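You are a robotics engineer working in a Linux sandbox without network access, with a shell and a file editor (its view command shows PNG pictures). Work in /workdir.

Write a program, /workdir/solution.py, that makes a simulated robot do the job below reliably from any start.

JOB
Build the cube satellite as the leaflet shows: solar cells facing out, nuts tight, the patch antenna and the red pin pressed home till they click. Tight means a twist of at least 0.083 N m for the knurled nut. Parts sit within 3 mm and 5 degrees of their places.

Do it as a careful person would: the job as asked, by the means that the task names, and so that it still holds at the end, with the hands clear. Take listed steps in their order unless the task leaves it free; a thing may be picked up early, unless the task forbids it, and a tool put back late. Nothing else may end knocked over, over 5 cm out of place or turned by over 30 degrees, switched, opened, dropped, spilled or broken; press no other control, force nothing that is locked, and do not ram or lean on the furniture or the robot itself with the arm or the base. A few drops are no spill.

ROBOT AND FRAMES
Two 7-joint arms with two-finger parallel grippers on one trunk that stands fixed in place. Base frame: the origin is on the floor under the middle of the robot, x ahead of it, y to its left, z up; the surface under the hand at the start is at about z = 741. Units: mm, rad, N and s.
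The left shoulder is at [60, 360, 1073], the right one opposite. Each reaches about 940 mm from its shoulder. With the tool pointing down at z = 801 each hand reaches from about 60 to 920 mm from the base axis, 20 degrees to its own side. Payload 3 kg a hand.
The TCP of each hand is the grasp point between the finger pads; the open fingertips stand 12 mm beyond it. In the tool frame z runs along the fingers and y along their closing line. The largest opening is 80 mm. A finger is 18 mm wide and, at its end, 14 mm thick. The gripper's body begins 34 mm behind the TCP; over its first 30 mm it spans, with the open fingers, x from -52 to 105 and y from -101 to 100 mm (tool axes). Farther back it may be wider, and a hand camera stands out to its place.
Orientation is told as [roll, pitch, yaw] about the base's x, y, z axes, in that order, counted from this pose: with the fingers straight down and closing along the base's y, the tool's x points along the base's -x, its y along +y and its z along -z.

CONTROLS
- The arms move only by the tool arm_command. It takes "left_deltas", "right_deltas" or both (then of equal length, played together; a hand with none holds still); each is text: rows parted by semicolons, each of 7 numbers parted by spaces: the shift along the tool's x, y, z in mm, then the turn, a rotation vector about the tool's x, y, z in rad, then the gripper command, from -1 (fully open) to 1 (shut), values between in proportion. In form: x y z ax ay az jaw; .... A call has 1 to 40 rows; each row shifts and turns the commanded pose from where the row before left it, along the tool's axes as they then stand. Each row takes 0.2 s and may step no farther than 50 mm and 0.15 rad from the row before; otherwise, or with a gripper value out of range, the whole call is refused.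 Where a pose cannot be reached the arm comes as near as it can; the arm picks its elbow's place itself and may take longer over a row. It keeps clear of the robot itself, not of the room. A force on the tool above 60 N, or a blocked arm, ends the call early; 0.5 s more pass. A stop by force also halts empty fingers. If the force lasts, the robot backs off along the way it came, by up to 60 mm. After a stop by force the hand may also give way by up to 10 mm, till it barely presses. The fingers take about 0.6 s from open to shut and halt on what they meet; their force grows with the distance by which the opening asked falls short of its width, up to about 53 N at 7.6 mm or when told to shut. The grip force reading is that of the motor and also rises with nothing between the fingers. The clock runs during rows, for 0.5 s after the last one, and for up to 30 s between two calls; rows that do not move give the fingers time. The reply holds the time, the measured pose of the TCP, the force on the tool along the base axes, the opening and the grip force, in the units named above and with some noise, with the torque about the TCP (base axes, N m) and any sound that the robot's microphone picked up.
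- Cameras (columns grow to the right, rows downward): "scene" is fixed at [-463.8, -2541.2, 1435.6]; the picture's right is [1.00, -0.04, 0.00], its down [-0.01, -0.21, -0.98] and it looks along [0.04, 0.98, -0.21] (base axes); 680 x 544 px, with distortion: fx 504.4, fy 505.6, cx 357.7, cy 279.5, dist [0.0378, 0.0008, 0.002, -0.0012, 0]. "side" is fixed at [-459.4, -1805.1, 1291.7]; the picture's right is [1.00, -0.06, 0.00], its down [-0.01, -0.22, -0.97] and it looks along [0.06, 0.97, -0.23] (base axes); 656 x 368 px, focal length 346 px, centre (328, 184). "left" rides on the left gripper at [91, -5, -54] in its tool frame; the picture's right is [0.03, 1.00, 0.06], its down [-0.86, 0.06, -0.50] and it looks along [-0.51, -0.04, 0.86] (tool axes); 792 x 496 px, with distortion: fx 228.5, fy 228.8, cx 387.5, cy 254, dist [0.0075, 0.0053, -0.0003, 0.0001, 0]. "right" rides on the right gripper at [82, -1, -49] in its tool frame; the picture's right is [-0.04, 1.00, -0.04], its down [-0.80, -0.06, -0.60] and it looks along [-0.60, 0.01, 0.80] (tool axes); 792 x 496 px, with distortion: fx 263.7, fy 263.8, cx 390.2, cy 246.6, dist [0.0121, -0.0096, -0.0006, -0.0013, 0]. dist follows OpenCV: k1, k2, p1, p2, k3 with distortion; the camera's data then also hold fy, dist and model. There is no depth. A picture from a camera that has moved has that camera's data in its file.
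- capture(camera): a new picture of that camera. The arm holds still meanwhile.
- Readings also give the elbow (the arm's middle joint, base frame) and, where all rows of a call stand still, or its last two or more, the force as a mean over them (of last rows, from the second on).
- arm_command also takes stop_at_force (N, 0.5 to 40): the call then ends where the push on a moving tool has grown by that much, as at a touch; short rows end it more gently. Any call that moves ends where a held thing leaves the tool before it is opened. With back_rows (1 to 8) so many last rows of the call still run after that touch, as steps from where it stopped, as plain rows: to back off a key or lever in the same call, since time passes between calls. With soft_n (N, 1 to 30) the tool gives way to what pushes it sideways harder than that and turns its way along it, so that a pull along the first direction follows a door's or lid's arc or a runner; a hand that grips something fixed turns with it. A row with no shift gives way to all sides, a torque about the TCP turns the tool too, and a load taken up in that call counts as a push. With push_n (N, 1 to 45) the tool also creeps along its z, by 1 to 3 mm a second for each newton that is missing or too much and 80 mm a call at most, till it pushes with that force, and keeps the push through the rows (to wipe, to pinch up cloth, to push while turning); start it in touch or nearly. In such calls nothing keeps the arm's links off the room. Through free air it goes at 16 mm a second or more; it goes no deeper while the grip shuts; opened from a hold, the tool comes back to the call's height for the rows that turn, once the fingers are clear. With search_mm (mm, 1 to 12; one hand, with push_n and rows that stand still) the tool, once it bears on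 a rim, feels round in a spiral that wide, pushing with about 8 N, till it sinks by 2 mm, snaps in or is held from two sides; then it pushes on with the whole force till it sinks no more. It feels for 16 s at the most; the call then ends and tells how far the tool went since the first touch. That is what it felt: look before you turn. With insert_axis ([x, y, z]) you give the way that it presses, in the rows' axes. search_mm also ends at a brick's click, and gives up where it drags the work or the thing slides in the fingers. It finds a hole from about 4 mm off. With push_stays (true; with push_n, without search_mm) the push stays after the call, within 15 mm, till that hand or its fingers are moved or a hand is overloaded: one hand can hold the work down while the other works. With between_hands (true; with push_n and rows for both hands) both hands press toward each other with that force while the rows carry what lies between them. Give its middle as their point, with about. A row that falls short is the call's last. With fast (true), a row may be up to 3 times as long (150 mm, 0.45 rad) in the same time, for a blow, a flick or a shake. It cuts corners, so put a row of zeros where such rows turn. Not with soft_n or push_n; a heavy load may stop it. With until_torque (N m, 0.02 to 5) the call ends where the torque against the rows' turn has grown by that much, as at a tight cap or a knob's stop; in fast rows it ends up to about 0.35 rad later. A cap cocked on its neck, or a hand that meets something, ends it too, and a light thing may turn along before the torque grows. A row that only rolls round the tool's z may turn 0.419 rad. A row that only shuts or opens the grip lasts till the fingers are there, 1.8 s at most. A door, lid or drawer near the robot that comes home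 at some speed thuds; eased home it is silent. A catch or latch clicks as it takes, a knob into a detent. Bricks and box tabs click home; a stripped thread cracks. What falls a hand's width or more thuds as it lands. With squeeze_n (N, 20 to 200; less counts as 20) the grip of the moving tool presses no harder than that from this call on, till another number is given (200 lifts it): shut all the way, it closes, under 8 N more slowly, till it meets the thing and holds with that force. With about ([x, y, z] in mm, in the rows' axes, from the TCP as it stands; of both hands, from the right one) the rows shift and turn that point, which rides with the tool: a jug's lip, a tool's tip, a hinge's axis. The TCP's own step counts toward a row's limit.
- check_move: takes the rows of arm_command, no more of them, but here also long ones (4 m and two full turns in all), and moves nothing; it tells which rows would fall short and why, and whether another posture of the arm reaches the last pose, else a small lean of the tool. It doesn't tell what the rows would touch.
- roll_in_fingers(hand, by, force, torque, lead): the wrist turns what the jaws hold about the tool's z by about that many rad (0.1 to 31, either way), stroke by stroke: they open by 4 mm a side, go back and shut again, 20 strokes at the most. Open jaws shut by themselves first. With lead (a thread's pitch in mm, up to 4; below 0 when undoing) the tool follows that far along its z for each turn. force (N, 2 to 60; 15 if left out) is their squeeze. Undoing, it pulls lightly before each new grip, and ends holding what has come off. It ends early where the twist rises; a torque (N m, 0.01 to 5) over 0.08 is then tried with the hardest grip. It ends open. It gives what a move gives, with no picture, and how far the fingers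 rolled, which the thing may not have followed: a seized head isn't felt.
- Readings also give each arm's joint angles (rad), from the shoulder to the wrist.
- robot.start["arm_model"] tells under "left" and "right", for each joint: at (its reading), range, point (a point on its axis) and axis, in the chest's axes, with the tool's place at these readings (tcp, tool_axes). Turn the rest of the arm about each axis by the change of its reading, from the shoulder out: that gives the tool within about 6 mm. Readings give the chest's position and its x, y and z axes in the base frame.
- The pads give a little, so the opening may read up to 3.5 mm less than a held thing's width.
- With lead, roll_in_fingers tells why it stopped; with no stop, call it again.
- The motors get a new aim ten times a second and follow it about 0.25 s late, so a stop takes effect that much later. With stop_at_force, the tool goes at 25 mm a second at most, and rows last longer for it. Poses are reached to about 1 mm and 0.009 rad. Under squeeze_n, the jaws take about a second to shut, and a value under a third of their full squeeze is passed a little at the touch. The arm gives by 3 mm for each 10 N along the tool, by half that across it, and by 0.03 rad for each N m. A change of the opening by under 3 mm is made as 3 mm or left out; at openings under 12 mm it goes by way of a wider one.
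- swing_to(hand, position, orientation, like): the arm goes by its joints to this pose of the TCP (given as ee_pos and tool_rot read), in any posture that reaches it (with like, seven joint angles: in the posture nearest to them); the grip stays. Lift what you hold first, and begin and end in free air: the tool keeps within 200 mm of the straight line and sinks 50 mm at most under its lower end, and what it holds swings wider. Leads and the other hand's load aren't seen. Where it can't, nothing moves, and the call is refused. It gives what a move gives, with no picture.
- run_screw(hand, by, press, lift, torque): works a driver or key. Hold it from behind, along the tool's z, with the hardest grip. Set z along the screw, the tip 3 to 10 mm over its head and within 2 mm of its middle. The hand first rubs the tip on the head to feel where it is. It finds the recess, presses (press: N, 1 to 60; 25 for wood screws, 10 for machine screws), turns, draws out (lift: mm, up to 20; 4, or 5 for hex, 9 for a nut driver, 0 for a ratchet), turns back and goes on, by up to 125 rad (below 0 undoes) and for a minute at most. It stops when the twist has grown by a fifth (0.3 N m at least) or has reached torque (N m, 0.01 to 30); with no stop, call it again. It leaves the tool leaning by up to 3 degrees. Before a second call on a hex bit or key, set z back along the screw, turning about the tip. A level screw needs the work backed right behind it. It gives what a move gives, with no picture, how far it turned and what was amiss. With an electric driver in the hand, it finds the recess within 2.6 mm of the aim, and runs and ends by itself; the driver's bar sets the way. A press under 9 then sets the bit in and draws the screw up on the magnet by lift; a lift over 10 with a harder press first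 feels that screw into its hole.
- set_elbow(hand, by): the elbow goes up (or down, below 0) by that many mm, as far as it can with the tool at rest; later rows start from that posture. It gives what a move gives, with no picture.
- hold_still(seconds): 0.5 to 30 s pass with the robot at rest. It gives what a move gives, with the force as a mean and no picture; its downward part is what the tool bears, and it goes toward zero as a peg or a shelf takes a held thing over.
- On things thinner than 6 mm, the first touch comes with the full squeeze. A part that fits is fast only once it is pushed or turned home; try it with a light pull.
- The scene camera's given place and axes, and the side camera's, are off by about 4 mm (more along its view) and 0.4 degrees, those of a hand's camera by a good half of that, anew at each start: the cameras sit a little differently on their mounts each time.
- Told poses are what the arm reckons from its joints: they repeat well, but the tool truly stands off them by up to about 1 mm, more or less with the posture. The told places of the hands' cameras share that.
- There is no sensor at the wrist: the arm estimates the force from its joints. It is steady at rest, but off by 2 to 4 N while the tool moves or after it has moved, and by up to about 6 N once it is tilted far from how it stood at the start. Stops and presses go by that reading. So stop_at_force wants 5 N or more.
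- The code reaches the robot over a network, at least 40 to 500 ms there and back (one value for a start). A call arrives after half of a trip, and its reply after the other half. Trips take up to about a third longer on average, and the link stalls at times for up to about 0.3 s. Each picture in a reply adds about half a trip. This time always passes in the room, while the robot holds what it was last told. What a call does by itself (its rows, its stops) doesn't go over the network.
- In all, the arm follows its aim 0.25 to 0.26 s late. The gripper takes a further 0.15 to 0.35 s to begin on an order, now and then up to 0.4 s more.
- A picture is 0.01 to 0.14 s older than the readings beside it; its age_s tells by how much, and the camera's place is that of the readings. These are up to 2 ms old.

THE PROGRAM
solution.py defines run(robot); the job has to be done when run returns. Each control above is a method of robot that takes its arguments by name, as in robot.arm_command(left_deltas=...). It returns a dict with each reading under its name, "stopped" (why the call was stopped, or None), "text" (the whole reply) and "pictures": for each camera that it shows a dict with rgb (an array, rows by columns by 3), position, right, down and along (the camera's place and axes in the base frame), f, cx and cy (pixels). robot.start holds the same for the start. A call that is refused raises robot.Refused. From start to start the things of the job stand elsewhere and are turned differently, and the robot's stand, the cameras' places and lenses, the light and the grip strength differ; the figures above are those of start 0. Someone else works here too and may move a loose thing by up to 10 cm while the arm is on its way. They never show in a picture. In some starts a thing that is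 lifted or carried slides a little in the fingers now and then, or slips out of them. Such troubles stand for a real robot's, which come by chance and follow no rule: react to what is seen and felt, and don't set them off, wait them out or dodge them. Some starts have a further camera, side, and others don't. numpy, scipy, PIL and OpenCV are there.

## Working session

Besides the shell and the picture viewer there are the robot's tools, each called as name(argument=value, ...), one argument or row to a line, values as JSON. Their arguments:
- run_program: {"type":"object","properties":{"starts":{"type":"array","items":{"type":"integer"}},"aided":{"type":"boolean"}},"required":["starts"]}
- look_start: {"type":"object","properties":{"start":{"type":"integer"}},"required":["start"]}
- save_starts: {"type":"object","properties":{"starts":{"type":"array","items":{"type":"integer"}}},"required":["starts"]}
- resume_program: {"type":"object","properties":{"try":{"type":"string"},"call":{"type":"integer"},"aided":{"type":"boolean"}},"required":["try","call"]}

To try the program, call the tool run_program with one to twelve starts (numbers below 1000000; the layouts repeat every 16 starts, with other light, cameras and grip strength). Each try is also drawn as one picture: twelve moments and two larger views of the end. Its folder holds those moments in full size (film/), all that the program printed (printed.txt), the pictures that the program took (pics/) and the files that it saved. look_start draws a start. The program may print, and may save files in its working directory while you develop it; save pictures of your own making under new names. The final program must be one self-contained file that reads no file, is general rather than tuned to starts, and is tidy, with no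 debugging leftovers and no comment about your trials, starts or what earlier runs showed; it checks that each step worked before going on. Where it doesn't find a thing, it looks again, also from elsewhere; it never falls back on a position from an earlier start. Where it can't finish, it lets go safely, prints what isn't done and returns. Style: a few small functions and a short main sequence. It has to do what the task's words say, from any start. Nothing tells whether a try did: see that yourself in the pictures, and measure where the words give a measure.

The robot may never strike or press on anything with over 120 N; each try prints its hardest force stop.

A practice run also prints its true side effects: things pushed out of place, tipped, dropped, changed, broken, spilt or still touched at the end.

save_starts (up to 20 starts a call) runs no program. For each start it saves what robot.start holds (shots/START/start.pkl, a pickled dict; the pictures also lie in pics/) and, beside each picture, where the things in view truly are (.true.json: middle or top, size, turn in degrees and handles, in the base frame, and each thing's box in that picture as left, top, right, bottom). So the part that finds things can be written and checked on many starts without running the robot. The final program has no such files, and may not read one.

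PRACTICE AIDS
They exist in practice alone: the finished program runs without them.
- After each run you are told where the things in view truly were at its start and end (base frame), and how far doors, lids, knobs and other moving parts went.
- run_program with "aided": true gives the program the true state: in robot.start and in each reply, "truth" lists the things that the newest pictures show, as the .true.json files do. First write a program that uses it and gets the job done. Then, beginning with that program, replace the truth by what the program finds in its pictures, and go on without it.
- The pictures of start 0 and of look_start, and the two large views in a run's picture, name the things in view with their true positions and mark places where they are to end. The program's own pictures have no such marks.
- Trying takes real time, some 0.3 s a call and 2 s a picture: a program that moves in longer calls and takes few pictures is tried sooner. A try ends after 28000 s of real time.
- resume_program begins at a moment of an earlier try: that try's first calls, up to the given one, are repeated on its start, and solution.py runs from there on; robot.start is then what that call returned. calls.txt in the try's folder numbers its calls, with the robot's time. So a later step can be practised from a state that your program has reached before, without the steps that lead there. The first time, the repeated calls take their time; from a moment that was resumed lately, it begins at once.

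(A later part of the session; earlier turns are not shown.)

```bash
cd /workdir; cat mk.py; wc -l src/*; cat sm.sh; cat src/i_job.py
```

```text
import glob,sys,pickle,base64,zlib
# usage: mk.py [x/main.py [rundir label]...]   (no args: clean final program)
s=''.join(open(f).read() for f in sorted(glob.glob('/workdir/src/*.py')))
if len(sys.argv)>1:
    st=[]
    for run,label in zip(sys.argv[2::2],sys.argv[3::2]):
        for call,z in pickle.load(open(glob.glob(f'/workdir/runs/{run}*/states.pkl')[0],'rb')).items():
            if pickle.loads(zlib.decompress(z))['label']==label: st.append((call,base64.b64encode(z).decode())); print(run,label,'call',call)
    s+='\n\nSTATE=%r\n'%(st,)+open('/workdir/x/log.py').read()+open(sys.argv[1]).read()
open('/workdir/solution.py','w').write(s)
   75 src/a_geom.py
  100 src/b_shape.py
  176 src/c_view.py
  204 src/d_parts.py
  160 src/e_arm.py
  109 src/f_find.py
  148 src/g_bench.py
  315 src/h_plan.py
  425 src/i_job.py
 1712 total
#!/bin/bash
# sm.sh runprefix : one-line summary per try
for d in runs/$1*; do echo "$(basename $d): $(grep -E "^PRINT|STATE|Trouble|Error|Refused" $d/log.txt | grep -v "raise " | awk '/STATE/{s=$3; t=$NF; next} {sub(/PRINT (Looking again, as )?/,""); sub(/<run_path>./,""); printf "[%s] %s; ", s, $0} END{print "real",t}' | cut -c1-420)"; done


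# ---------------------------------------------------------------- the job

STROKE, NIP = 1.4, 0.25
FUNNEL = 3.5  # depth of the mouth of the pin's socket; below it the pin wants a firm push


class Builder:
    def __init__(self, robot):
        self.robot, self.bench, self.grip, self.seat, self.done = robot, Bench(), None, None, 0
        self.arms = [Arm(robot, side) for side in ("left", "right")]

    def park(self, arm):
        home = shift(420, 480 * arm.sign, 1080) @ DOWN
        if arm.aim[2, 3] < 950:
            arm.move(arm.within_reach(shift(z=1000 - arm.aim[2, 3]) @ arm.aim))
        if norm((arm.aim - home)[:3, 3]) > 5:
            arm.move(home)
        if norm((arm.T - home)[:3, 3]) > 20 or arm.twisted:
            arm.swing(home)

    def travel(self, arm, goal):
        """Up, over everything on the table and down to the goal, with the other arm out of the way."""
        self.park(self.arms[arm is self.arms[0]])
        if arm.twisted and not arm.load:
            self.park(arm)
        points = np.vstack([hand_skin(80)] + ([arm.load.at(arm.load.shape.corners)] if arm.load else []))
        hang = max(-(points @ T[2, :3]).min() for T in (arm.aim, goal))
        height = self.bench.table + 160 + hang
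        tops = [arm.within_reach(shift(z=height - T[2, 3]) @ T) for T in (arm.aim, goal) if T[2, 3] < height]
        arm.move(*tops, goal)
        if norm((arm.T - goal)[:3, 3]) > 8:
            arm.settle(goal)

    def overview(self, arm, aside=0.0):
        views = []
        for y, distance in (350, 340), (70, 360):
            self.travel(arm, arm.within_reach(arm.facing(np.array([725, y * arm.sign + aside, 741]), distance, lean=0.33)))
            views.append(arm.look())
        return views

    def look_at(self, point, yaw):
        """A close view by the nearer arm."""
        arm = min(self.arms, key=lambda one: norm(one.shoulder - point))
        T = arm.within_reach(arm.facing(point, 150, yaw))
        self.travel(arm, shift(z=max(15 - self.bench.room_under(arm.skin(T, arm.opening), self.bench.things()), 0)) @ T)
        return arm.look()

    def circle(self, arm):
        """Views of the frame from several sides."""
        views, middle = [], self.bench.frame.at(60 * Z)
        ahead = np.arctan2(*(middle - arm.shoulder)[1::-1])
        for yaw, lean, distance in (0, 0.45, 240), (-1.2, 0, 230), (0, 0, 230), (1.2, 0, 230), (0, -0.35, 290):
            T = arm.facing(middle, distance, ahead + yaw, lean)
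            self.travel(arm, arm.within_reach(shift(z=max(self.bench.table + 180 - T[2, 3], 0)) @ T))
            views.append(arm.look())
        return views

    def find_frame(self):
        """Looks over the table till the frame is found; returns the views."""
        views = [[arm.view_of(self.robot.start)] for arm in self.arms]
        for aside in 0, 70, -70:
            for arm, own in zip(self.arms, views):
                own += self.overview(arm, aside)
            if any(self.bench.find_frame(own) for own in views):
                return sum(views, [])
        raise Failure("the frame is not to be seen")

    def calibrate(self):
        """Corrects the cameras' places, the table's height and the kit's scale on views of the frame."""
        bench, rounds = self.bench, []
        for arm in self.arms[::-1]:
            around = self.circle(arm)
            rounds.append((around, fit(bench.frame, around, (5, 5, 8, 1e-4, 1e-4, 0.05, 0.02), FAR + 3 * NEAR,
                                       lens_spread=(2.5, 0.005))))
        bench.table, scale = np.mean([(frame.T[2, 3], frame.scale) for _, frame in rounds], 0)
        for around, frame in rounds:
            frame.T[2, 3], frame.scale = bench.table, scale
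            bench.frame = fit(frame, around, (2, 2, 1e-3, 1e-4, 1e-4, 0.02, 1e-5), 2 * NEAR, lens_spread=(2.5, 0.005))

    def check_kit(self):
        for kind in LOOSE_KINDS:
            if self.bench.missing(kind):
                raise Trouble(f"a {kind.name} is not to be seen")

    def survey(self):
        views = self.find_frame()
        self.calibrate()
        self.bench.find_loose(views)
        with suppress(Failure):
            self.persist(self.check_kit)
        self.bench.map_trays()
        self.bench.rack_home = self.bench.rack.T

    def look_around(self, aside):
        """Finds everything anew that is not in a hand."""
        bench = self.bench
        views = [view for arm in self.arms for view in self.overview(arm, aside)]
        bench.find_frame_again(views)
        bench.find_loose(views, [self.grip.part for arm in self.arms if arm.load])

    def persist(self, action, *arguments):
        """Tries the action a few times, with a look around from somewhere else after each trouble."""
        for aside in 0, 40, -60, 140, -160, 10:
            try:
                if aside:
                    self.look_around(aside)
                return action(*arguments)
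            except Trouble as trouble:
                print("Trouble:", trouble)
        raise Failure("the troubles do not end")

    def follow(self, thing, view, least=SEEN):
        """Updates the thing's pose from a new view."""
        others = self.bench.things(thing)
        spread = STANDING if thing.kind is FRAME else (*FLAT[:2], thing.shape.radius / 40, *FLAT[3:])
        best = best_of(fit(thing, [view], spread, rounds, others) for rounds in (NEAR, FAR))
        if thing.kind in (FRAME, RACK) and best.support < 0.55:
            turned = [replace(thing, T=thing.T @ spin(turn)) for turn in np.radians(range(-20, 21, 5))]
            best = best_of([best, *(fit(one, [view], FLAT, WIDE, others) for one in turned)])
        if best.support < least:
            thing.support = 0
            raise Trouble(f"the {thing.kind.name} is not where it was expected")
        thing.T = best.T

    def take(self, grip):
        arm, part = grip.arm, grip.part
        arm.opening = min(grip.width + 30, 80)
        self.travel(arm, shift(z=45) @ part.T @ grip.tool)
        if part.kind not in (PANEL, LYING_NUT):
            self.follow(part, arm.look())
        arm.opening = grip.opening
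        arm.settle(shift(z=25) @ part.T @ grip.tool)
        if arm.touch(-25 * Z, 10) > 1.5:
            raise Trouble(f"the fingers met something at the {part.kind.name}")
        held = inv(arm.T) @ part.T
        held[1, 3] -= (held @ grip.tool)[1, 3]
        least = max(min(grip.width, *(part.scale * width for *_, width in part.kind.grips)) - 4, 0.2)
        if not least < arm.grip(0, squeeze_n=200) < grip.width + 2:
            self.let_go(grip)
            raise Trouble(f"the {part.kind.name} is not in the fingers")
        self.grip, arm.load, arm.clicked = grip, replace(part, T=held), False

    def let_go(self, grip):
        arm = grip.arm
        arm.load = None
        arm.grip(grip.opening)
        arm.move(shift(z=50) @ arm.aim)
        arm.grip(80)

    def put_back(self):
        """Lays the load down where it was taken."""
        grip = self.grip
        self.travel(grip.arm, shift(z=30) @ grip.part.T @ grip.tool)
        grip.arm.touch(-30 * Z, 10)
        self.let_go(grip)

    def relocate(self, grip):
        """Slides the thing, or carries it low over the table, to the grip's goal."""
        if not grip:
            raise Trouble("the rack cannot be slid as planned")
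        arm, part = grip.arm, grip.part
        self.take(grip)
        lift = 0 if must_slide(self.bench, part) else 12 + part.shape.radius / 3 - max(clearance(self.bench, grip), -140)
        with suppress(Trouble):
            arm.move(*(shift(z=lift) @ T @ inv(arm.load.T) for T in between(part.T, grip.goal, 13)), stride=20)
        if arm.load and lift:
            arm.touch((grip.goal - arm.aim @ arm.load.T)[2, 3] * Z, 25 if part.kind is FRAME else 10)
        part.T = grip.goal
        self.let_go(grip)
        self.follow(part, arm.look())

    def arrange(self):
        """Brings the frame and the panels within reach."""
        for grip in rearranging(self.bench, self.arms, *best_arrangement(self.bench, self.arms)):
            self.relocate(grip)

    def put_rack_back(self):
        for grip in tidying(self.bench, self.arms):
            self.relocate(grip)

    def next_panel(self):
        """Looks at the foremost panel in the rack from its front, and notes how it stands and faces in its slot."""
        bench, rack, draft = self.bench, self.bench.rack, self.bench.draft()
        draft.single_out_panel()
        if not grip_for(replace(draft, slack=1), self.arms, WALLS[0]):
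            self.arrange()
        view = self.look_at(rack.at(SLOTS[bench.built_in(PANEL)][:3, 3] + 80 * Z), yaw_of(rack.T) + ACROSS)
        self.follow(rack, view)
        bench.single_out_panel()
        panel = bench.loose.pop()
        face = view.sample(view.pixels(panel.at(lattice((-20, 0, 20), [0], (60, 70, 80))))[None])[0]
        facing = QUARTERS[2 * int(green(*face.T).mean() > 0.5)]
        bench.loose.append(best_of(
            fit(replace(panel, T=panel.T @ shift(x) @ spin(lean, X) @ facing), [view],
                (2, 0.5, 0.3, 0.02, 1e-4, 0.01, 1e-5), NEAR, bench.things(), panel.T[:3, :3])
            for x, lean in product((-3, -1.5, 0, 1.5, 3), (-0.025, 0, 0.025))))
        if bench.loose[-1].support < SEEN:
            raise Trouble("the solar panel is not in its slot")

    def study(self, nut):
        """Sees from two sides how a nut has fallen: on an end, on its side, or dipping onto its shank."""
        place = nut.T[:3, 3]
        views = [self.look_at(place, yaw) for yaw in (-0.8, 0.8)]
        seen = best_of(fit(Thing(kind.shape, pose(place), nut.scale, kind), [view])
                       for kind, view in product((NUT, UPTURNED_NUT), views))
        if seen.support < 0.5:
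            views += [view.unshaded() for view in views]
            seen = best_of(fit(Thing(LYING_NUT.shape, pose(place, 2 * yaw * Z) @ spin(dip, Y), nut.scale, LYING_NUT), views)
                           for yaw, dip in product(ROUND, (0, -0.38)))
        nut.kind, nut.shape, nut.T = seen.kind, seen.shape, seen.T

    def watch(self, arm):
        """A view of the arm's load from the side, by the other hand's camera, whose place is set right on the frame."""
        other, frame, hand = self.arms[arm is self.arms[0]], self.bench.frame, Thing(hand_shape(arm.width), arm.T)
        ahead = np.arctan2(*(frame.T[:3, 3] - other.shoulder)[1::-1])

        def merit(T):
            eye = hand.local((T @ other.mount)[:3, 3])
            hidden = hand.shape.hides(arm.load.at(arm.load.shape.edges[:, :3]), eye).mean()
            gap = norm(other.skin(T, 80)[::9] - arm.skin(arm.T, 0)[::9, None]).min()
            return (1.2 - hidden) * abs(unit(eye)[1]) * min(gap / 60 - 0.7, 1) - other.strain(T)

        other.move(max((other.facing(frame.at(140 * Z), 345, ahead - other.sign * turn, -0.7)
                        for turn in (-0.1, 0.3, 0.7, 1.1, 1.5)), key=merit))
        view = other.look()
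        self.park(other)
        view.lens = view.lens.copy()
        view.others.append(hand)
        fit(frame, [view], np.full(7, 1e-6), lens_spread=(2, 0.004))
        return view

    def inspect(self, arm, doubtful):
        """Sees where the frame is and how the load sits in the fingers, in which it may slide; tells if that is clear."""
        view, load = arm.look(), arm.load
        tool, axes = view.tool, view.tool[:3, :3]
        turns = [-0.07 * Y, 0 * Y, 0.07 * Y]
        turns += [side * 4.2 / load.shape.radius * Z for side in (-1, 1) if load.kind in (SPACER, DECK)]

        def best_slid(views):
            return best_of(fit(replace(load, T=shift(z=-sunk) @ tool @ pose(turn=turn) @ load.T), views,
                               (1, 0.7, 3, 0.02, 0.04, 0.02, 1e-5), FAR[1:], axes=axes)
                           for sunk, turn in product((0, 3, 6, 9), turns))

        def firm(views):
            return fit(replace(load, T=tool @ load.T), views, (1, 1, 0.3, 0.005, 0.005, 0.02, 1e-5), FAR[1:], axes=axes)

        seen = firm([view])
        view.others.append(seen)
        self.follow(self.bench.frame, view, 0.3)
        view.others.pop()
        if doubtful or seen.support < 0.55 or best_slid([view]).support > seen.support + 0.08:
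            views = [view, self.watch(arm)]
            seen, slid = firm(views), best_slid(views)
            if slid.support > seen.support + (0.04 if load.shape.radius > 25 else 0.15):
                seen = slid
        load.T = inv(tool) @ seen.T
        return seen.support > SEEN

    def lead_in(self, step):
        """Brings the load onto its rods or into its slot, as far as the hand has room; returns the way that is left."""
        grip, arm, bench, entry = self.grip, self.grip.arm, self.bench, self.bench.scale * step.entry

        def tool_at(lift):
            return shift(z=lift) @ bench.place_of(self.seat) @ inv(arm.load.T)

        self.travel(arm, tool_at(entry + 20))
        across = unit(arm.T[:3, 1] * [1, 1, 0])
        along = 1.4 * np.cross(across, Z)
        for attempt, aside in enumerate([0 * Z, 0 * Z, along, -along, across, -across]):
            clear = self.inspect(arm, attempt == 1 or (attempt == 0 and step.kind is PANEL))
            if not clear and (step in STACK or step.kind is DECK):
                break
            arm.settle(shift(*aside) @ tool_at(entry + 8))
            lowest = max(3 - bench.room_under(arm.skin(tool_at(0), grip.opening), bench.things(grip.part)), -1)
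            left = lowest + arm.touch((lowest - entry - 8) * Z, 12, 1 if step.kind is PIN else 45)
            if step.kind is PIN and left < entry - FUNNEL:
                arm.touch(-25 * Z, 28, 2)
                left = (arm.T - tool_at(0))[2, 3]
            if left < entry - step.bite or arm.clicked:
                return left
            arm.move(tool_at(entry + 20))
        if step.kind is not PANEL:
            self.put_back()
        raise Trouble(f"the {step.kind.name} does not go in")

    def arm_at_seat(self):
        """The arm at work if it reaches the seat with its tool upright, else the nearer one."""
        place = self.bench.place_of(self.seat)[:2, 3]
        return min(self.arms, key=lambda arm: max(norm(place - arm.shoulder[:2]), 770) - (arm is self.grip.arm))

    def upright(self, arm, point, yaws):
        """The tool with its fingertips at a point of the frame, in the yaw that leaves the last joint most play."""
        poses = [shift(z=12) @ self.bench.place_of(pose(point, yaw * Z)) @ DOWN for yaw in yaws]
        return min(poses, key=lambda T: abs(arm.wrist(T)[1]))

    @contextmanager
    def at_nut(self, arm, rod):
        """Has the fingers on the nut, where a stroke begins. Strokes may move the frame, so it is looked at first."""
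        yaws = np.arctan2(rod[1], rod[0]) + np.array([0, np.pi])
        above_nut = self.upright(arm, rod + 50 * Z, yaws) @ spin(-STROKE / 2)
        arm.opening = 21
        self.travel(arm, above_nut)
        self.follow(self.bench.frame, arm.look())
        start = self.upright(arm, rod + 10.7 * Z, yaws) @ spin(-STROKE / 2)
        arm.settle(shift(z=16) @ start)
        try:
            if arm.touch(-16 * Z, 10) > 1.5 or arm.grip(0, squeeze_n=20) < 10:
                raise Trouble("the nut is not on its rod")
            yield start
        finally:
            arm.grip(21)
            arm.move(shift(z=39) @ arm.aim)

    def screw_on(self, batches):
        """Turns the nut down in strokes short enough to keep the fingers off the deck's disc, and nips it up.

        A nut that is down may take the frame along, so the frame is watched during the later strokes.
        """
        arm = self.arm_at_seat()
        stroke = [0, *4 * [spin(STROKE / 4)], 21, *4 * [spin(-STROKE / 4)]]
        for batch in batches:
            with self.at_nut(arm, self.seat[:3, 3]) as start:
                if batch < 4:
                    arm.send(4 * stroke, squeeze_n=20)
                    continue
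                if all(arm.feels_tight(start, min(5 * batch, 45)) for _ in range(2)):
                    arm.send([0, shift(z=6), REST, *5 * [spin(NIP / 5)], REST, shift(z=-6), REST], squeeze_n=200)
                    return arm.track(start @ spin(NIP))
                for _ in range(4):
                    arm.send(stroke, squeeze_n=20)
                    if fit(self.bench.frame, [arm.look()], STANDING, NEAR).support < SEEN:
                        break
        raise Failure("the nut does not get tight")

    def press(self, part, forces=()):
        """Presses on the part with shut fingers; tells whether it clicks under these forces or, without any, is down.

        The arm gives way outwards under a push, so the push is aimed a little inwards.
        """
        arm = self.arm_at_seat()
        corners = apply(self.seat, part.shape.corners)
        T = self.upright(arm, [*corners.mean(0)[:2], corners[:, 2].max()], ACROSS * np.arange(0.5, 4))
        T = shift(z=max(6 - self.bench.room_under(arm.skin(T, 0), [self.bench.frame]), 0)) @ T
        arm.opening, arm.clicked = 0, False
        self.travel(arm, shift(z=60) @ T)
        arm.settle(shift(z=60) @ T)
        left = arm.touch(-65 * Z, 8) - 5
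        for force in forces:
            if not arm.clicked:
                arm.touch(30 * (0.16 * unit(arm.shoulder - T[:3, 3]) - Z), force)
                arm.settle(shift(z=arm.T[2, 3] - T[2, 3] + 3) @ T)
        arm.move(shift(z=60) @ T)
        arm.grip(80)
        return arm.clicked if forces else left < 3

    def looks_seated(self, arm, part):
        view, place = arm.look(), self.bench.place_of(self.seat)
        seen = fit(replace(part, T=place), [view], (1, 1, 3, 0.01, 0.01, 0.02, 1e-5), others=[self.bench.frame])
        return seen.support > SEEN and norm((seen.T - place)[:3, 3]) < 4

    def fetch(self, step):
        """Takes a part for the step, and notes the seat that it is to have."""
        bench = self.bench
        if step.kind is PANEL:
            self.next_panel()
        for nut in bench.all_of(NUT):
            if step.kind is NUT and (nut.kind in FALLEN or nut.support < 0.6):
                self.study(nut)
        for grip in readying(bench, self.arms, step):
            self.relocate(grip)
        grip = grip_for(bench, self.arms, step)
        if not grip:
            raise Trouble(f"there is no way to take the {step.kind.name}")
        self.seat = bench.seat_at(grip.goal)
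        self.take(grip)

    def put_in(self, step):
        if not any(arm.load for arm in self.arms):
            self.fetch(step)
        left = self.lead_in(step)
        self.let_go(self.grip)
        return left

    def mount(self, step):
        left = self.persist(self.put_in, step)
        arm, part = self.grip.arm, self.grip.part
        if step.kind in (PIN, PATCH):
            if not (arm.clicked or self.press(part, (15, 28, 40, 40))):
                raise Failure(f"the {step.kind.name} does not click")
        elif left > 3 and step.kind is not NUT and not (step in STACK and self.looks_seated(arm, part)):
            if not self.press(part):
                raise Failure(f"the {step.kind.name} is stuck on its way down")
        self.bench.build_in(part, self.seat)
        if step.kind is NUT:
            self.persist(self.screw_on, iter(range(16)))
        self.done += 1

    def finish(self):
        """Lays down what is still held, takes the hands clear and tells what is not done."""
        for arm in sorted(self.arms, key=lambda one: not one.load):
            with suppress(Trouble, self.robot.Refused):
                if arm.load:
                    self.put_back()
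            with suppress(Trouble, self.robot.Refused):
                self.park(arm)
        for step in STEPS[self.done:]:
            print("Not done:", step.kind.name)
        if rack_is_away(self.bench):
            print("Not done: putting the rack back")


def run(robot):
    builder = Builder(robot)
    try:
        builder.survey()
        builder.persist(builder.arrange)
        for step in STEPS:
            builder.mount(step)
            with suppress(Failure):
                builder.persist(builder.put_rack_back)
    except (Trouble, Failure, robot.Refused) as reason:
        print("Stopped:", reason)
    builder.finish()
```

```bash
cd /workdir; ./sm.sh 040_start82; ./sm.sh 040_start83; ./sm.sh 040_start85; cat tr.sh cs.sh; cat src/e_arm.py
```

```text
040_start82: [step2] Trouble: a thing slipped from the fingers; [step15] Trouble: the red pin is not in the fingers; [step15] Trouble: the arm did not get to its goal; [step15] Trouble: the arm did not get to its goal; [step17] done; real 1425
040_start83: [arranged] UPSET; [step5] Trouble: there is no radio board to be taken; [step5] Trouble: there is no radio board to be taken; [step13] Trouble: the knurled nut is not where it was expected; [step15] Trouble: the red pin is not where it was expected; [step17] done; real 2248
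040_start85: [arranged] UPSET; [step3] Trouble: the spacer bar is not where it was expected; [step3] Trouble: the spacer bar does not go in; [step14] Trouble: there is no way to take the knurled nut; [step17] done; real 2331
#!/bin/bash
# tr.sh run before [maxcount] : context before each trouble
grep -m ${3:-3} -B $2 "^PRINT" runs/$1*/log.txt | grep -v "^#[0-9]* view" | sed -e "s/ arm_//; s/{'stop_at_force': \([0-9]*\)}/sf\1/; s/ Tz [-0-9.]*//; s/stopped in row/row/" | tr -s ' ' | cut -c1-${4:-190}
#!/bin/bash
# cs.sh run fromlabel tolabel [width]: compact log section; of a series of like fits only the best
sed -n "/STATE $2 /,/STATE $3 /p" runs/$1*/log.txt | sed -e "s/ arm_//; s/{'stop_at_force': \([0-9]*\)}/sf\1/; s/ Tz [-0-9.]*//; s/stopped in row/row/; s/stops so far.*N//" | tr -s ' ' | grep -v "^#[0-9]* view\|File \|^ *~\|^ *self\|^ *raise" | awk '/^ fit/{split($0,a,"sup "); s=substr(a[2],1,4); if($3!=who && line){print line; line=""; best=0}; who=$3; if(s>=best){best=s; line=$0}; next} {if(line) print line; line=""; best=0; print}' | cut -c1-${4:-150}


# ---------------------------------------------------------------- the arms

REST = np.eye(4)
FOREARM = np.array([(x, y, -66 + 0.4 * max(y - 100, -x - 10, 0)) for x in range(-70, 200, 10) for y in range(-70, 151, 10)
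                    if y < 180 - 0.5 * x])
SCATTER = np.diag(np.repeat([0.33, 0.003], 3) ** 2)


class Arm:
    """One arm. T is the measured pose of its tool, aim the commanded one; load is what it holds, in the tool's axes."""

    def __init__(self, robot, side):
        self.robot, self.side = robot, side
        self.sign = 1 if side == "left" else -1
        self.shoulder = np.array(robot.start["chest position"]) + [60, 360 * self.sign, 0]
        self.lens, self.opening, self.load, self.clicked = np.eye(4), 80.0, None, False
        self.read(robot.start)
        self.aim, self.doubt, self.posture = self.T, SCATTER, self.joints
        self.mount = inv(self.T) @ View(robot.start["pictures"][side], self.lens).told

    def read(self, reply):
        rotation = Rotation.from_euler("xyz", reply[f"{self.side}_tool_rot"]).as_rotvec()
        self.T = pose(reply[f"{self.side}_ee_pos"], rotation) @ DOWN
        self.width, self.joints = reply[f"{self.side}_gripper_width"], reply[f"{self.side}_joint angles"]
        self.clicked |= bool(re.search("heard:.*(snap|click)", reply["text"]))
        self.reply = reply

    @property
    def twisted(self):
        return abs(self.joints[2]) > 0.8

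    def wrist(self, T):
        """For poses of the tool: how far the wrist is from the shoulder, and the last joint's angle from its middle."""
        x, y, z = np.moveaxis(inv(T)[..., :3, :] @ [*self.shoulder, 1] + 207 * Z, -1, 0)
        return np.hypot(np.hypot(x, y) - 88, z), wrap(-np.arctan2(y, x) - 0.785 * self.sign)

    def strain(self, T, slack=0.0):
        """Grows towards the limits of the arm's reach, and is infinite beyond them."""
        stretch, roll = self.wrist(T)
        strain = np.maximum(stretch - 680, 0) / 30 + np.maximum(abs(roll) - 2.3, 0) / 0.4
        return np.where((stretch > 712 - slack) | (abs(roll) > 2.74 - slack / 70), np.inf, strain)

    def skin(self, T, opening):
        """For a pose of the tool: points on the hand, and under the forearm, which bulges inwards at the wrist."""
        elbow = self.shoulder
        for _ in range(3):
            back = unit(apply(inv(T), elbow) * [1, 1, 0])
            wrist = apply(T, 88 * back - 207 * Z)
            half = (wrist - self.shoulder) / 2
            elbow = self.shoulder + half + max(360 ** 2 - half @ half, 40 ** 2) ** 0.5 * Z
        along, inward = unit(elbow - wrist), self.sign * T[:3, :3] @ np.cross(back, Z)
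        forearm = wrist + FOREARM @ [along, inward, self.sign * np.cross(along, inward)]
        return np.vstack([apply(T, hand_skin(opening)), forearm])

    def within_reach(self, T):
        """The pose, drawn towards the shoulder as far as need be."""
        while self.wrist(T)[0] > 710:
            T = shift(*5 * unit(self.shoulder - T[:3, 3])[:2]) @ T
        return T

    def steps(self, start, goal, stride):
        """Rows for a straight way, on which the last joint does not pass its stop."""
        across = np.cross(start[:3, 2], goal[:3, 2])
        swing = unit(across) * np.arctan2(norm(across), start[:3, 2] @ goal[:3, 2])
        roll = yaw_of(inv(pose(turn=swing) @ start) @ goal)
        expected = self.wrist(goal)[1] - self.wrist(start)[1]
        roll = expected + wrap(roll - expected)
        way = goal[:3, 3] - start[:3, 3]
        n = int(max(norm(way) / stride, np.hypot(norm(swing), roll) / 0.145)) + 1
        poses = [pose(start[:3, 3] + t * way, t * swing) @ shift(*-start[:3, 3]) @ start @ spin(t * roll)
                 for t in np.linspace(0, 1, n + 1)]
        return [inv(a) @ b for a, b in zip(poses, poses[1:])]

    def row(self, step):
        """A step is a change of the pose, or a new opening of the fingers."""
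        if np.isscalar(step):
            self.opening, step = min(step, 80), REST
        return " ".join(f"{value:.6f}" for value in (*step[:3, 3], *turn_of(step), 1 - self.opening / 40))

    def send(self, steps, **options):
        """Plays the steps; tells whether they ran to their end without the touch that the options ask for."""
        for first in range(0, len(steps), 40):
            rows = "; ".join(map(self.row, steps[first:first + 40]))
            self.read(self.robot.arm_command(**{f"{self.side}_deltas": rows}, **options))
            stopped = self.reply["stopped"] or ""
            lost = self.load and (self.width < 0.2 or "left the tool" in stopped)
            if lost or (stopped and "stop_at_force" not in options):
                self.aim, self.load = self.T, None if lost else self.load
                raise Trouble("a thing slipped from the fingers" if lost else "the arm met something")
            if stopped:
                return False
        return True

    def track(self, goal):
        """Rows add up on a pose that is not told: a Kalman filter finds it in the readings, which scatter about it."""
        back = inv(goal) @ self.aim
        A = np.kron(np.eye(2), back[:3, :3])
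        A[:3, 3:] = np.cross(back[:3, 3], back[:3, :3].T).T
        miss = inv(goal) @ self.T
        miss = np.r_[miss[:3, 3], turn_of(miss)]
        doubt = A @ self.doubt @ A.T + SCATTER * (1e4 if (miss ** 2 > 9 * SCATTER.diagonal()).any() else 0.01)
        gain = doubt @ inv(doubt + SCATTER)
        self.aim, self.doubt = goal @ pose(*np.split(gain @ miss, 2)), doubt - gain @ doubt

    def move(self, *goals, stride=45):
        """Goes through the poses, with a rest at each; tells whether it got there."""
        steps = []
        for start, goal in zip((self.aim, *goals), goals):
            steps += self.steps(start, goal, stride) + [REST]
        self.send(steps)
        self.track(goals[-1])
        return norm((self.aim - goals[-1])[:3, 3]) < 0.5

    def settle(self, goal):
        if not any(self.move(goal) for _ in range(4)):
            raise Trouble("the arm did not get to its goal")

    def swing(self, goal):
        """Goes to the pose by the joints, back to a posture like the first one."""
        angles = Rotation.from_matrix((goal @ DOWN)[:3, :3]).as_euler("xyz")
        self.read(self.robot.swing_to(hand=self.side, position=goal[:3, 3].tolist(), orientation=angles.tolist(),
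                                      like=list(self.posture)))
        self.aim, self.doubt = self.T, SCATTER

    def touch(self, way, force, stride=45):
        """Goes straight on till it meets something with that force; returns how much of the way is left."""
        start, self.aim = self.aim, shift(*way) @ self.aim
        if self.send(self.steps(start, self.aim, stride) + [REST], stop_at_force=force):
            return 0.0
        gone = unit(way) @ (self.T - start)[:3, 3]
        self.aim = shift(*gone * unit(way)) @ start
        return norm(way) - gone

    def grip(self, opening, **options):
        self.send([opening, REST], **options)
        return self.width

    def feels_tight(self, start, squeeze):
        """Gives the nut between the fingers one stroke, and goes back; tells whether the twist rose on the way."""
        self.read(self.robot.roll_in_fingers(hand=self.side, by=1.15, force=squeeze, torque=0.13, lead=0.75))
        self.aim, self.doubt, tight = self.T, SCATTER, "torque asked" in self.reply["text"]
        self.opening = 21
        self.move(start)
        return tight

    def look(self):
        return self.view_of(self.robot.capture(camera=self.side))

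    def view_of(self, reply):
        view = View(reply["pictures"][self.side], self.lens)
        view.tool = view.told @ inv(self.mount)
        view.others.append(Thing(hand_shape(self.width), view.tool))
        return view

    def facing(self, point, distance, yaw=0.0, lean=0.0):
        """The pose in which the camera looks straight at the point, the fingers leaning back by lean."""
        T = spin(yaw) @ spin(lean, Y) @ DOWN
        return shift(*(point - apply(T @ self.mount, distance * Z))) @ T
```

```bash
cd /workdir; cat src/a_geom.py src/b_shape.py src/c_view.py
```

```text
"""Builds the cube satellite with two arms, guided by the hand cameras."""
import re
from contextlib import contextmanager, suppress
from copy import copy
from dataclasses import dataclass, field, replace
from functools import cached_property, lru_cache
from itertools import product

import cv2
import numpy as np
from scipy import ndimage
from scipy.spatial.transform import Rotation

X, Y, Z = np.eye(3)


class Trouble(Exception):
    """A step that did not work out, but may be tried again."""


class Failure(Exception):
    """The job cannot go on."""


# ---------------------------------------------------------------- poses (4 x 4, mm)

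def pose(position=(0, 0, 0), turn=(0, 0, 0)):
    T = np.eye(4)
    T[:3, :3], T[:3, 3] = cv2.Rodrigues(np.array(turn, float))[0], position
    return T


def shift(x=0.0, y=0.0, z=0.0):
    return pose((x, y, z))


def spin(angle, axis=Z):
    return pose(turn=angle * np.asarray(axis, float))


def inv(T):
    return np.linalg.inv(T)


def apply(T, points):
    return np.asarray(points, float) @ T[:3, :3].T + T[:3, 3]


def turn_of(T):
    return Rotation.from_matrix(T[:3, :3]).as_rotvec()


def yaw_of(T):
    return np.arctan2(T[1, 0], T[0, 0])


def norm(v):
    return np.linalg.norm(v, axis=-1)


def unit(v):
    return v / np.maximum(norm(v), 1e-9)[..., None]


def wrap(angle, period=2 * np.pi):
    return (angle + period / 2) % period - period / 2


def between(start, goal, number):
    way, turn = (goal - start)[:3, 3], turn_of(goal @ inv(start))
    return np.array([pose(start[:3, 3] + t * way, t * turn) @ shift(*-start[:3, 3]) @ start
                     for t in np.linspace(0, 1, number)])


DOWN = spin(np.pi, Y)


# ---------------------------------------------------------------- shapes as edges and solid boxes

class Shape:
    """Edge samples (point, tangent, side seen from, outline radius) and boxes that hide things."""

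    def __init__(self, pitch=2.5):
        self.pitch, self.edges, self.boxes = pitch, np.zeros((0, 10)), np.zeros((0, 2, 3))

    def add(self, points, tangent, side, radius=0.0):
        columns = [np.broadcast_to(c, points.shape) for c in (points, tangent, side)]
        self.edges = np.vstack([self.edges, np.hstack(columns + [np.full((len(points), 1), radius)])])
        return self

    def line(self, a, b, side=0.0, radius=0.0):
        a, b = np.array(a, float), np.array(b, float)
        n = max(1, round(norm(b - a) / self.pitch))
        return self.add(a + np.outer((np.arange(n) + 0.5) / n, b - a), unit(b - a), side, radius)

    def ring(self, x, y, z, r, side=0):
        """A level circle: all of it, or only its near (side 1) or far (side -1) half as seen."""
        angle = np.linspace(0, 2 * np.pi, max(12, 2 * round(np.pi * r / self.pitch)), endpoint=False)
        out = np.outer(np.cos(angle), X) + np.outer(np.sin(angle), Y)
        return self.add([x, y, z] + r * out, np.cross(Z, out), side * out)

    def rect(self, xs, ys, z, side=0):
        for sign, x, y in zip((-1, 1), sorted(xs), sorted(ys)):
            self.line((x, ys[0], z), (x, ys[1], z), side * sign * X)
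            self.line((xs[0], y, z), (xs[1], y, z), side * sign * Y)
        return self

    def solid(self, xs, ys, zs):
        self.boxes = np.concatenate([self.boxes, [np.sort([xs, ys, zs]).T]])
        return self

    def box(self, xs, ys, zs, plain=False):
        """A plain box has no visible edge between its top and its sides."""
        for x in xs:
            for y in ys:
                self.line((x, y, zs[0]), (x, y, zs[1]))
        return self.rect(xs, ys, zs[1], -plain).rect(xs, ys, zs[0], 1).solid(xs, ys, zs)

    def barrel(self, x, y, r, zs):
        for side in (-r, r):
            self.line((x, y, zs[0]), (x, y, zs[1]), radius=side)
        return self.solid((x - 0.7 * r, x + 0.7 * r), (y - 0.7 * r, y + 0.7 * r), zs)

    def drum(self, x, y, r, zs, plain=False):
        return self.ring(x, y, zs[1], r, -plain).ring(x, y, zs[0], r, 1).barrel(x, y, r, zs)

    def join(self, other, T=np.eye(4), edges=True):
        """Takes in another shape; its boxes stay along the axes."""
        if edges:
            e = other.edges
            turned = (e[:, 3:9].reshape(-1, 2, 3) @ T[:3, :3].T).reshape(-1, 6)
            self.edges = np.vstack([self.edges, np.hstack([apply(T, e[:, :3]), turned, e[:, 9:]])])
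        middles, halves = apply(T, other.boxes.mean(1)), np.ptp(other.boxes, axis=1) @ T[:3, :3].T ** 2 / 2
        self.boxes = np.concatenate([self.boxes, np.stack([middles - halves, middles + halves], 1)])
        return self

    @property
    def corners(self):
        return self.boxes[:, np.indices((2, 2, 2)).reshape(3, -1).T, [0, 1, 2]].reshape(-1, 3)

    @cached_property
    def radius(self):
        return norm(self.corners[:, :2]).max()

    def hides(self, points, eye):
        """Which points lie behind a box, as seen from the eye (all in the shape's own axes)."""
        with np.errstate(divide="ignore", invalid="ignore"):
            t = (self.boxes[None] + [[0.15], [-0.15]] - points[:, None, None]) / (eye - points)[:, None, None]
        enter, leave = t.min(2).max(2), t.max(2).min(2)
        return ((enter < leave) & (leave > 0) & (enter < 1)).any(1)


def hand_shape(opening):
    """The hand in tool axes, a little oversize."""
    hand = Shape().solid((-34, 31), (-104, 104), (-125, -35))
    for side in (-1, 1):
        inner = side * (opening / 2 - 1.5)
        hand.solid((-11, 11), (inner, inner + side * 19), (-12, 13))
        hand.solid((-13, 13), (inner + side * 2, inner + side * 31), (-40, -8))
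    return hand


def lattice(xs, ys, zs):
    return np.stack(np.meshgrid(xs, ys, zs), -1).reshape(-1, 3).astype(float)


@lru_cache
def hand_skin(opening):
    """Points on the fingers, the hand, its camera and the wrist, in tool axes."""
    finger = lattice(np.linspace(-9, 9, 6), np.linspace(0, 1, 7), np.linspace(-32, 12, 12))
    finger[:, 1] = opening / 2 + finger[:, 1] * (14 + 0.45 * np.maximum(-4 - finger[:, 2], 0))
    across, middle = np.linspace(-101, 101, 52), range(-32, 33, 4)
    return np.vstack([finger, finger * [1, -1, 1], lattice(middle, across, [-34]), lattice(range(36, 113, 4), middle, [-34]),
                      lattice([-32, 32], across, range(-106, -34, 8)), lattice(range(-53, -32, 4), middle, [-45]),
                      lattice([-53], middle, range(-101, -45, 8)), lattice([-60, 60], range(-48, 49, 8), range(-250, -100, 12))])


# ---------------------------------------------------------------- pictures and edge fitting

@dataclass(eq=False)
class Thing:
    shape: Shape
    T: np.ndarray
    scale: float = 1.0
    kind: object = None
    support: float = 0.0

    def at(self, points):
        return apply(self.T, self.scale * np.asarray(points, float))

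    def local(self, points):
        return apply(inv(self.T), points) / self.scale


def grain_of(image):
    """Edge strength (up to 1) times the cosine and sine of twice the direction across the edge."""
    gx, gy = (cv2.Sobel(image, -1, *d) / 8 / (0.5 + image.mean(2, keepdims=True) / 200) for d in ((1, 0), (0, 1)))
    grain = np.dstack([(gx * gx - gy * gy).sum(2), 2 * (gx * gy).sum(2)])
    size = np.maximum(norm(grain), 1e-6)[..., None]
    return cv2.GaussianBlur(grain / size * size ** 0.5 / (size ** 0.5 + 12), (0, 0), 0.7)


class View:
    """One picture of a hand camera. `lens` holds the correction of the camera's told place."""

    def __init__(self, picture, lens, others=()):
        self.rgb, self.lens, self.others = picture["rgb"], lens, list(others)
        self.image = cv2.GaussianBlur(self.rgb.astype(np.float32), (0, 0), 0.7)
        self.told = shift(*picture["position"])
        axes = np.array([picture["right"], picture["down"], picture["along"]]).T
        self.told[:3, :3] = Rotation.from_matrix(axes).as_matrix()
        self.focal = np.array([picture["f"], picture.get("fy", picture["f"])])
        self.centre = np.array([picture["cx"], picture["cy"]])
        self.dist = np.array(picture.get("dist", np.zeros(5)), float)

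    @property
    def T(self):
        return self.told @ self.lens

    def pixels(self, points, T=None):
        c = apply(inv(self.T if T is None else T), points)
        x, y = (np.clip(c[..., i] / np.maximum(c[..., 2], 1e-3), -2.6, 2.6) for i in (0, 1))
        k1, k2, p1, p2, k3 = self.dist
        r2 = x * x + y * y
        gain = 1 + r2 * (k1 + r2 * (k2 + r2 * k3))
        uv = np.stack([x * gain + 2 * p1 * x * y + p2 * (r2 + 2 * x * x),
                       y * gain + p1 * (r2 + 2 * y * y) + 2 * p2 * x * y], -1) * self.focal + self.centre
        folded = (1 + r2 * (3 * k1 + r2 * (5 * k2 + 7 * r2 * k3)) < 0.3) | (r2 > 6.7)
        return np.where(folded[..., None], -1e3, uv)

    def rays(self, uv):
        flat = cv2.undistortPoints(np.reshape((uv - self.centre) / self.focal, (-1, 1, 2)), np.eye(3), self.dist)
        return unit(np.c_[flat[:, 0], np.ones(len(flat))] @ self.T[:3, :3].T)

    def sees(self, points, others=()):
        uv = self.pixels(points)
        seen = ((uv > 4) & (uv < np.array(self.rgb.shape[1::-1]) - 5)).all(-1)
        for thing in [*self.others, *others]:
            seen[seen] = ~thing.shape.hides(thing.local(points[seen]), thing.local(self.T[:3, 3]))
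        return seen

    def sample(self, uv, image=None):
        uv = uv.astype(np.float32)
        return cv2.remap(self.image if image is None else image, uv[..., 0], uv[..., 1], cv2.INTER_LINEAR,
                         borderMode=cv2.BORDER_REPLICATE)

    def outline(self, thing, others=()):
        """The thing's visible edge points (own axes), with their pixels and normals in the picture."""
        e = thing.shape.edges
        sight = thing.local(self.T[:3, 3]) - e[:, :3]
        points = e[:, :3] + e[:, 9:] * unit(np.cross(e[:, 3:6], sight))
        keep = (e[:, 6:9] * sight).sum(1) >= 0
        keep[keep] = self.sees(thing.at(points[keep]), [thing, *others])
        points = points[keep]
        uv = self.pixels(thing.at(points))
        along = self.pixels(thing.at(points + e[keep, 3:6])) - uv
        keep = norm(along) > 0.15
        return points[keep], uv[keep], unit(along[keep])[:, ::-1] * [1, -1]

    def unshaded(self):
        """The same view with only the hues of the picture."""
        view = copy(self)
        view.image = 600 * self.image / (self.image.sum(2, keepdims=True) + 30)
        view.grain = grain_of(view.image)
        return view

    @cached_property
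    def grain(self):
        return grain_of(self.image)

    @cached_property
    def clear(self):
        """1 where the hand and its load are not in the way."""
        uv = np.dstack(np.meshgrid(*(np.arange(1.5, size, 4) for size in self.rgb.shape[1::-1])))
        seen = self.sees(self.T[:3, 3] + 300 * self.rays(uv)).reshape(uv.shape[:2])
        return cv2.resize(ndimage.binary_erosion(seen).astype(np.float32), self.rgb.shape[1::-1])

    def match(self, uv, normal):
        """How well edges with these normals lie at these pixels: a mean over the last axis but one."""
        twice = np.stack([normal[..., 0] ** 2 - normal[..., 1] ** 2, 2 * normal[..., 0] * normal[..., 1]], -1)
        return (self.sample(uv, self.grain) * twice).sum(-1).mean(-1)

    def edges_moved(self, uv, normal, reach):
        """Offset (px) and weight along each normal, for the best shift of the whole outline."""
        moves = np.mgrid[-reach:reach + 1, -reach:reach + 1].reshape(2, -1).T
        some = slice(None, None, 1 + len(uv) // 300)
        score = self.match(uv[some] + moves[:, None], normal[some]) / (1 + (norm(moves) / reach / 3) ** 2)
        return normal @ moves[score.argmax()], np.full(len(uv), 4 * max(score.max(), 0) ** 2)

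    def edges_near(self, uv, normal, reach):
        """Offset (px) and weight of the clearest colour step along each normal."""
        steps = np.arange(-reach - 1.0, reach + 1.01, 0.5)
        line = uv[:, None] + steps[:, None] * normal[:, None]
        aside = normal[:, None, ::-1] * [1, -1]
        colour = sum(self.sample(line + k * aside) for k in (-1, 0, 1)) / 3
        slope = norm(colour[:, 2:] - colour[:, :-2]) / (0.5 + colour.mean((1, 2))[:, None] / 200)
        before, here, after = slope[:, :-2], slope[:, 1:-1], slope[:, 2:]
        peak = (here >= before) & (here > after)
        offset = steps[2:-2] + 0.25 * (after - before) / np.maximum(2 * here - before - after, 1e-6)
        worth = peak * here ** 2 / (here ** 2 + 10 ** 2)
        best = np.arange(len(uv)), (worth * np.sqrt(here) / (1 + (1.5 * offset / reach) ** 2)).argmax(1)
        return np.where(peak[best], offset[best], 0), worth[best]


FLAT, STANDING = (5, 5, 0.3, 1e-4, 1e-4, 0.3, 1e-5), (3, 3, 0.5, 1e-4, 1e-4, 0.05, 1e-5)
NEAR = (3, 3, 2, 2, 1.5, 1.5)
FAR, WIDE = (12, 5, *NEAR), (24, 8, 4, *NEAR)
SEEN = 0.4


def fit(thing, views, spread=FLAT, reaches=FAR, others=(), axes=np.eye(3), lens_spread=(1e-6, 1e-6)):
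    """A copy of the thing, moved till its edges lie on those in the pictures, with the share that does as support.

    spread: how far it may stray from its given pose (shift and turn in these axes, scale).
    reaches: how far edges are looked for in each round (px). lens_spread: the same as spread, for the camera's place.
    """
    lens = views[0].lens
    given, given_lens = thing, lens.copy()
    sigma = np.r_[spread, np.repeat(lens_spread, 3)]
    state = np.zeros(13)
    for reach in reaches:
        H, g, agree = np.diag(sigma ** -2.0), -state / sigma ** 2, [np.zeros(5)]
        for view in views:
            points, uv, normal = view.outline(thing, others)
            if len(points) < 3:
                continue
            offset, worth = (view.edges_moved if reach > 4 else view.edges_near)(uv, normal, reach)
            J = edge_jacobian(view, thing, thing.at(points), normal)
            J[:, :6] = J[:, :6] @ np.kron(np.eye(2), axes)
            weight = worth / (1 + (reach <= 4) * (offset / (0.3 * reach)) ** 2) ** 2 / (0.4 + len(points) / 100)
            H += J.T @ (J * weight[:, None])
            g += J.T @ (weight * offset)
            agree.append(worth * (abs(offset) < 0.8))
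        state += np.linalg.solve(H, g)
        T = pose(given.T[:3, 3] + axes @ state[:3], axes @ state[3:6]) @ shift(*-given.T[:3, 3]) @ given.T
        thing = replace(given, T=T, scale=given.scale * (1 + state[6]), support=np.concatenate(agree).mean())
        lens[:] = given_lens @ pose(state[7:10], state[10:])
    return thing


def best_of(things):
    return max(things, key=lambda thing: thing.support)


def edge_jacobian(view, thing, points, normal):
    """How far edge points move along their normals per change of the thing's pose and scale, and of the lens."""
    uv = view.pixels(points)
    grad = np.stack([((view.pixels(points + 0.05 * axis) - uv) * normal).sum(1) / 0.05 for axis in (X, Y, Z)], 1)
    arm, R = points - thing.T[:3, 3], view.T[:3, :3]
    return np.c_[grad, np.cross(arm, grad), (arm * grad).sum(1),
                 -grad @ R, -np.cross(points - view.T[:3, 3], grad) @ R]
```

```bash
cd /workdir; ./cs.sh 040_start82 step15 step16 170 | head -70
```

```text
=== STATE step15 call 331 t 703.5 711.4 real 1067
#332 r [ 671.4 -35.6 1000.3] F [-0.4 2.2 -1.4] w 79.9 0.0 q0.6,0.5 
#333 r [ 420.6 -480.7 1079.6] F [ 0.2 2.1 -1. ] w 79.9 0.0 q-0.5,0.2 
#334 l [679.8 140.3 795.8] F [-0.8 3. 1.3] w 43.7 0.0 q0.8,0.1 
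 fit 421 follow red pin [73] sup 0.66 at [692.42 135.36 734.6 ] -15.6 moved [ 0.93 -0.58 -0.02] [ 0. -0. 3.12]
#336 l [680.7 138.3 776.5] F [-0.4 4.1 1.1] w 21.5 0.0 q0.9,-0.1 
#337 l sf10 [681.6 138.8 772.1] F [1.2 2.5 2.1] w 21.5 0.1 q0.9,-0.1 left hand out of reach, approached as far as the arm can: row 1 (row 1: joint 6 at its end (1 is at t
#338 l {'squeeze_n': 200} [681.5 138.7 772.1] F [0. 3.7 1.4] w 0.0 34.7 q0.9,-0.1 
#339 l [681.5 138.7 772.2] F [0. 3.6 1.4] w 21.8 0.0 q0.9,-0.1 
#340 l [681.3 138.4 822.3] F [0.9 2.9 1. ] w 21.8 0.1 q0.7,-0.2 
#341 l [681.4 138.5 822.3] F [0.9 2.9 1. ] w 79.5 0.0 q0.7,-0.2 
PRINT Trouble: the red pin is not in the fingers
#342 l [717.9 382.2 994.9] F [-0.9 0.8 1.7] w 79.5 0.0 q0.7,-0.6 
#344 l [ 711.6 102.1 1016. ] F [-0.5 0.6 0.2] w 79.5 0.1 q0.9,-0.4 
#346 l [ 420.9 479.8 1079.6] F [-0.3 1.9 1.5] w 79.5 0.0 q-0.7,-0.7 
#347 r [ 704.6 -292.6 985.7] F [-0.7 3.9 -1.1] w 79.9 0.0 q0.6,0.4 
#349 r [ 690.3 -16.3 1006.7] F [-0.3 3.4 -1.3] w 79.9 0.2 q1.0,0.5 
#351 r [ 420.2 -479.2 1079.8] F [-0.9 2.9 0.1] w 79.9 0.1 q-0.5,0.2 
#352 l [681.7 139.7 795.8] F [-1. 3.2 0.7] w 43.7 0.0 q-1.1,-2.2 
 fit 424 follow red pin [78] sup 0.49 at [690.31 132.81 734.64] -19.1 moved [-0.78 -3.51 0.01] [ 0. 0. -0.6]
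#354 l [680. 136.7 775.6] F [-0.3 4.6 0.9] w 21.5 0.1 q-1.1,-2.2 
#355 l sf10 [680.5 136.7 750.8] F [1.6 4.2 1.8] w 21.5 0.1 q-1.2,-2.3 
#356 l {'squeeze_n': 200} [680.5 136.8 750.8] F [1.5 4.2 1.8] w 11.8 51.6 q-1.2,-2.3 
#357 l [635.6 -31.9 949.8] F [0.8 1.2 1.3] w 11.8 52.0 q-1.5,-1.5 left hand out of reach, approached as far as the arm can: row 31 (row 31: joint 1 at its end (1 is at th
#358 l [635.3 -32.1 948.7] F [ 0.9 2.7 -0.1] w 11.8 52.0 q-1.5,-1.5 left hand out of reach, approached as far as the arm can: row 1 (row 1: joint 1 at its end (1 is at th
#359 l [635.7 -31.8 947.6] F [1.3 2.4 0.3] w 11.8 52.6 q-1.5,-1.5 left hand out of reach, approached as far as the arm can: row 1 (row 1: joint 1 at its end (1 is at the 
#360 l [635.5 -31.7 946.4] F [1.4 1.3 1.8] w 11.8 51.7 q-1.5,-1.5 left hand out of reach, approached as far as the arm can: row 1 (row 1: joint 1 at its end (1 is at the 
#361 l [635.8 -32. 945.1] F [1.2 2.7 1.2] w 11.8 51.3 q-1.5,-1.5 left hand out of reach, approached as far as the arm can: row 1 (row 1: joint 1 at its end (1 is at the s
PRINT Trouble: the arm did not get to its goal
#362 l [715.9 284. 994.7] F [-1. 1.7 1.6] w 11.8 51.9 q-1.5,-1.4 
#364 l [ 695.9 99.7 1008.5] F [0.5 0.6 1.1] w 11.8 52.5 q-1.3,-1.6 left hand out of reach, approached as far as the arm can: row 5 (row 5: joint 1 at its end (1 is at the
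#365 l [ 695.8 99. 1008.3] F [-0.7 0.6 1.5] w 11.8 51.9 q-1.3,-1.6 left hand out of reach, approached as far as the arm can: row 1 (row 1: joint 1 at its end (1 is at the
#366 l [ 695.4 97.9 1008.6] F [0. 1.4 1.3] w 11.8 52.6 q-1.3,-1.6 left hand out of reach, approached as far as the arm can: row 1 (row 1: joint 1 at its end (1 is at the 
#367 l [ 694.9 97.1 1008.4] F [-0.7 0.7 1.2] w 11.8 52.0 q-1.3,-1.6 left hand out of reach, approached as far as the arm can: row 1 (row 1: joint 1 at its end (1 is at th
#368 l [ 694.3 96. 1008.3] F [0.2 2.2 1. ] w 11.8 51.8 q-1.3,-1.6 left hand out of reach, approached as far as the arm can: row 1 (row 1: joint 1 at its end (1 is at the 
PRINT Trouble: the arm did not get to its goal
#369 l [715. 482.6 994.6] F [-1.6 0.9 1.3] w 11.8 51.2 q-1.3,-1.6 
#371 l [ 711.6 201.4 1015.4] F [-0.4 1.6 0.1] w 11.8 52.3 q-1.3,-1.6 
#373 l [ 420.1 479.6 1079.6] F [-0.3 0.7 1. ] w 11.8 51.5 q-1.4,-1.0 
#374 l swin {'position': [420.0, 480.0, 1080.0], 'orientation': [0.0, -2.220446049250313e-16, 0.0], 'like': [0.182, -0.187, 0.108, 2.293, 0.021, 1.031, 0.278]} [ 420.1 47
#375 r [ 704.2 -192.2 987.2] F [-0.3 4.1 -1.9] w 79.9 0.1 q0.7,0.4 
#377 r [ 649.6 53.9 1005.9] F [ 0.3 2.9 -1.7] w 79.9 0.2 q0.9,0.5 
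#379 r [ 421.1 -480.1 1079.1] F [-0.3 1.9 -0.5] w 79.9 0.1 q-0.5,0.1 
#380 l [633.1 -49.9 904.2] F [ 0. 2.7 -0.3] w 11.8 52.1 q0.6,0.3 
 fit 425 firm red pin [84] sup 0.53 at [647.06 -42.04 893.35] -137.9 moved [ 0.4 -0.01 0.33] [ 0.09 -0.01 -0.1 ]
 fit 432 follow frame [84] sup 0.57 at [639.98 -9.4 734.71] 0.0 moved [0.49 1.48 0.01] [0. 0. 0.03]
#382 r [ 728.9 -220. 981.8] F [-0.6 0.6 -2.6] w 79.9 0.1 q0.7,0.3 
#384 r [ 420.1 -479.9 1079.7] F [-1. 1.6 -0.6] w 79.9 0.2 q-0.5,0.1 
 fit 437 watch frame [85] sup 0.43 at [639.98 -9.4 734.71] 0.0 moved [ 0. -0. 0.] [-0. -0. -0.]
 fit 438 firm red pin [84, 85] sup 0.26 at [647.25 -41.94 893.54] -100.3 moved [0.2 0.01 0.11] [ 0.01 -0. -0.01]
 fit 441 best_slid red pin [84, 85] sup 0.50 at [649.47 -40.73 893.18] -144.9 moved [-0.77 0.08 -3.15] [-0.02 0.38 0.2 ]
#385 l [629.4 -50.6 889.5] F [2.1 2.8 0.9] w 11.8 52.5 q0.7,-0.2 
#386 l sf12 [629.4 -50.5 872.2] F [2. 1.8 2.1] w 11.8 51.7 q0.7,-0.3 
#387 l sf28 [631.4 -49.8 870.3] F [2.9 1.7 3.3] w 11.8 51.6 q0.7,-0.3 row 10 (left hand): FORCE
#388 l [630.8 -51. 870.9] F [ 6.8 -0.1 3.6] w 21.1 0.1 q0.7,-0.3 
#389 l [629.1 -51.1 919.9] F [ 0.7 1.7 -0.9] w 21.8 0.0 q0.6,-0.3 
#390 l [629.1 -51.1 919.8] F [ 0.7 1.7 -0.9] w 79.5 0.0 q0.6,-0.3 
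#391 l [639.7 -43.6 946. ] F [0.2 2.3 0.3] w 0.0 40.3 q0.6,0.2 
#392 l [639.8 -43.8 946.3] F [0.3 2.3 0.3] w 0.0 40.1 q0.6,0.2 
#393 l sf8 [640.1 -44.4 894.1] F [-0.7 1.1 1.3] w 0.0 40.0 q0.7,0.2 row 2 (left hand): FORCE
#394 l sf15 [639.3 -44.2 889. ] F [0. 0.4 1.7] w 0.0 40.3 q0.7,0.2 heard: snap | row 1 (left hand): FORCE
#395 l [640.5 -44.3 891.1] F [-0.6 0.4 0.9] w 0.0 39.8 q0.7,0.2 
#396 l [639.9 -44.7 946.8] F [-1.2 0.8 -0.2] w 0.0 40.6 q0.6,0.2 
#397 l [640. -44.5 946.7] F [-2.2 0.5 0.1] w 79.5 0.0 q0.6,0.2 
 true satellite frame [640.0, -10.0, 797.0] 0.0 0 [735.0, 858.0]
=== STATE step16 call 397 t 882.7 856.3 real 1364
```

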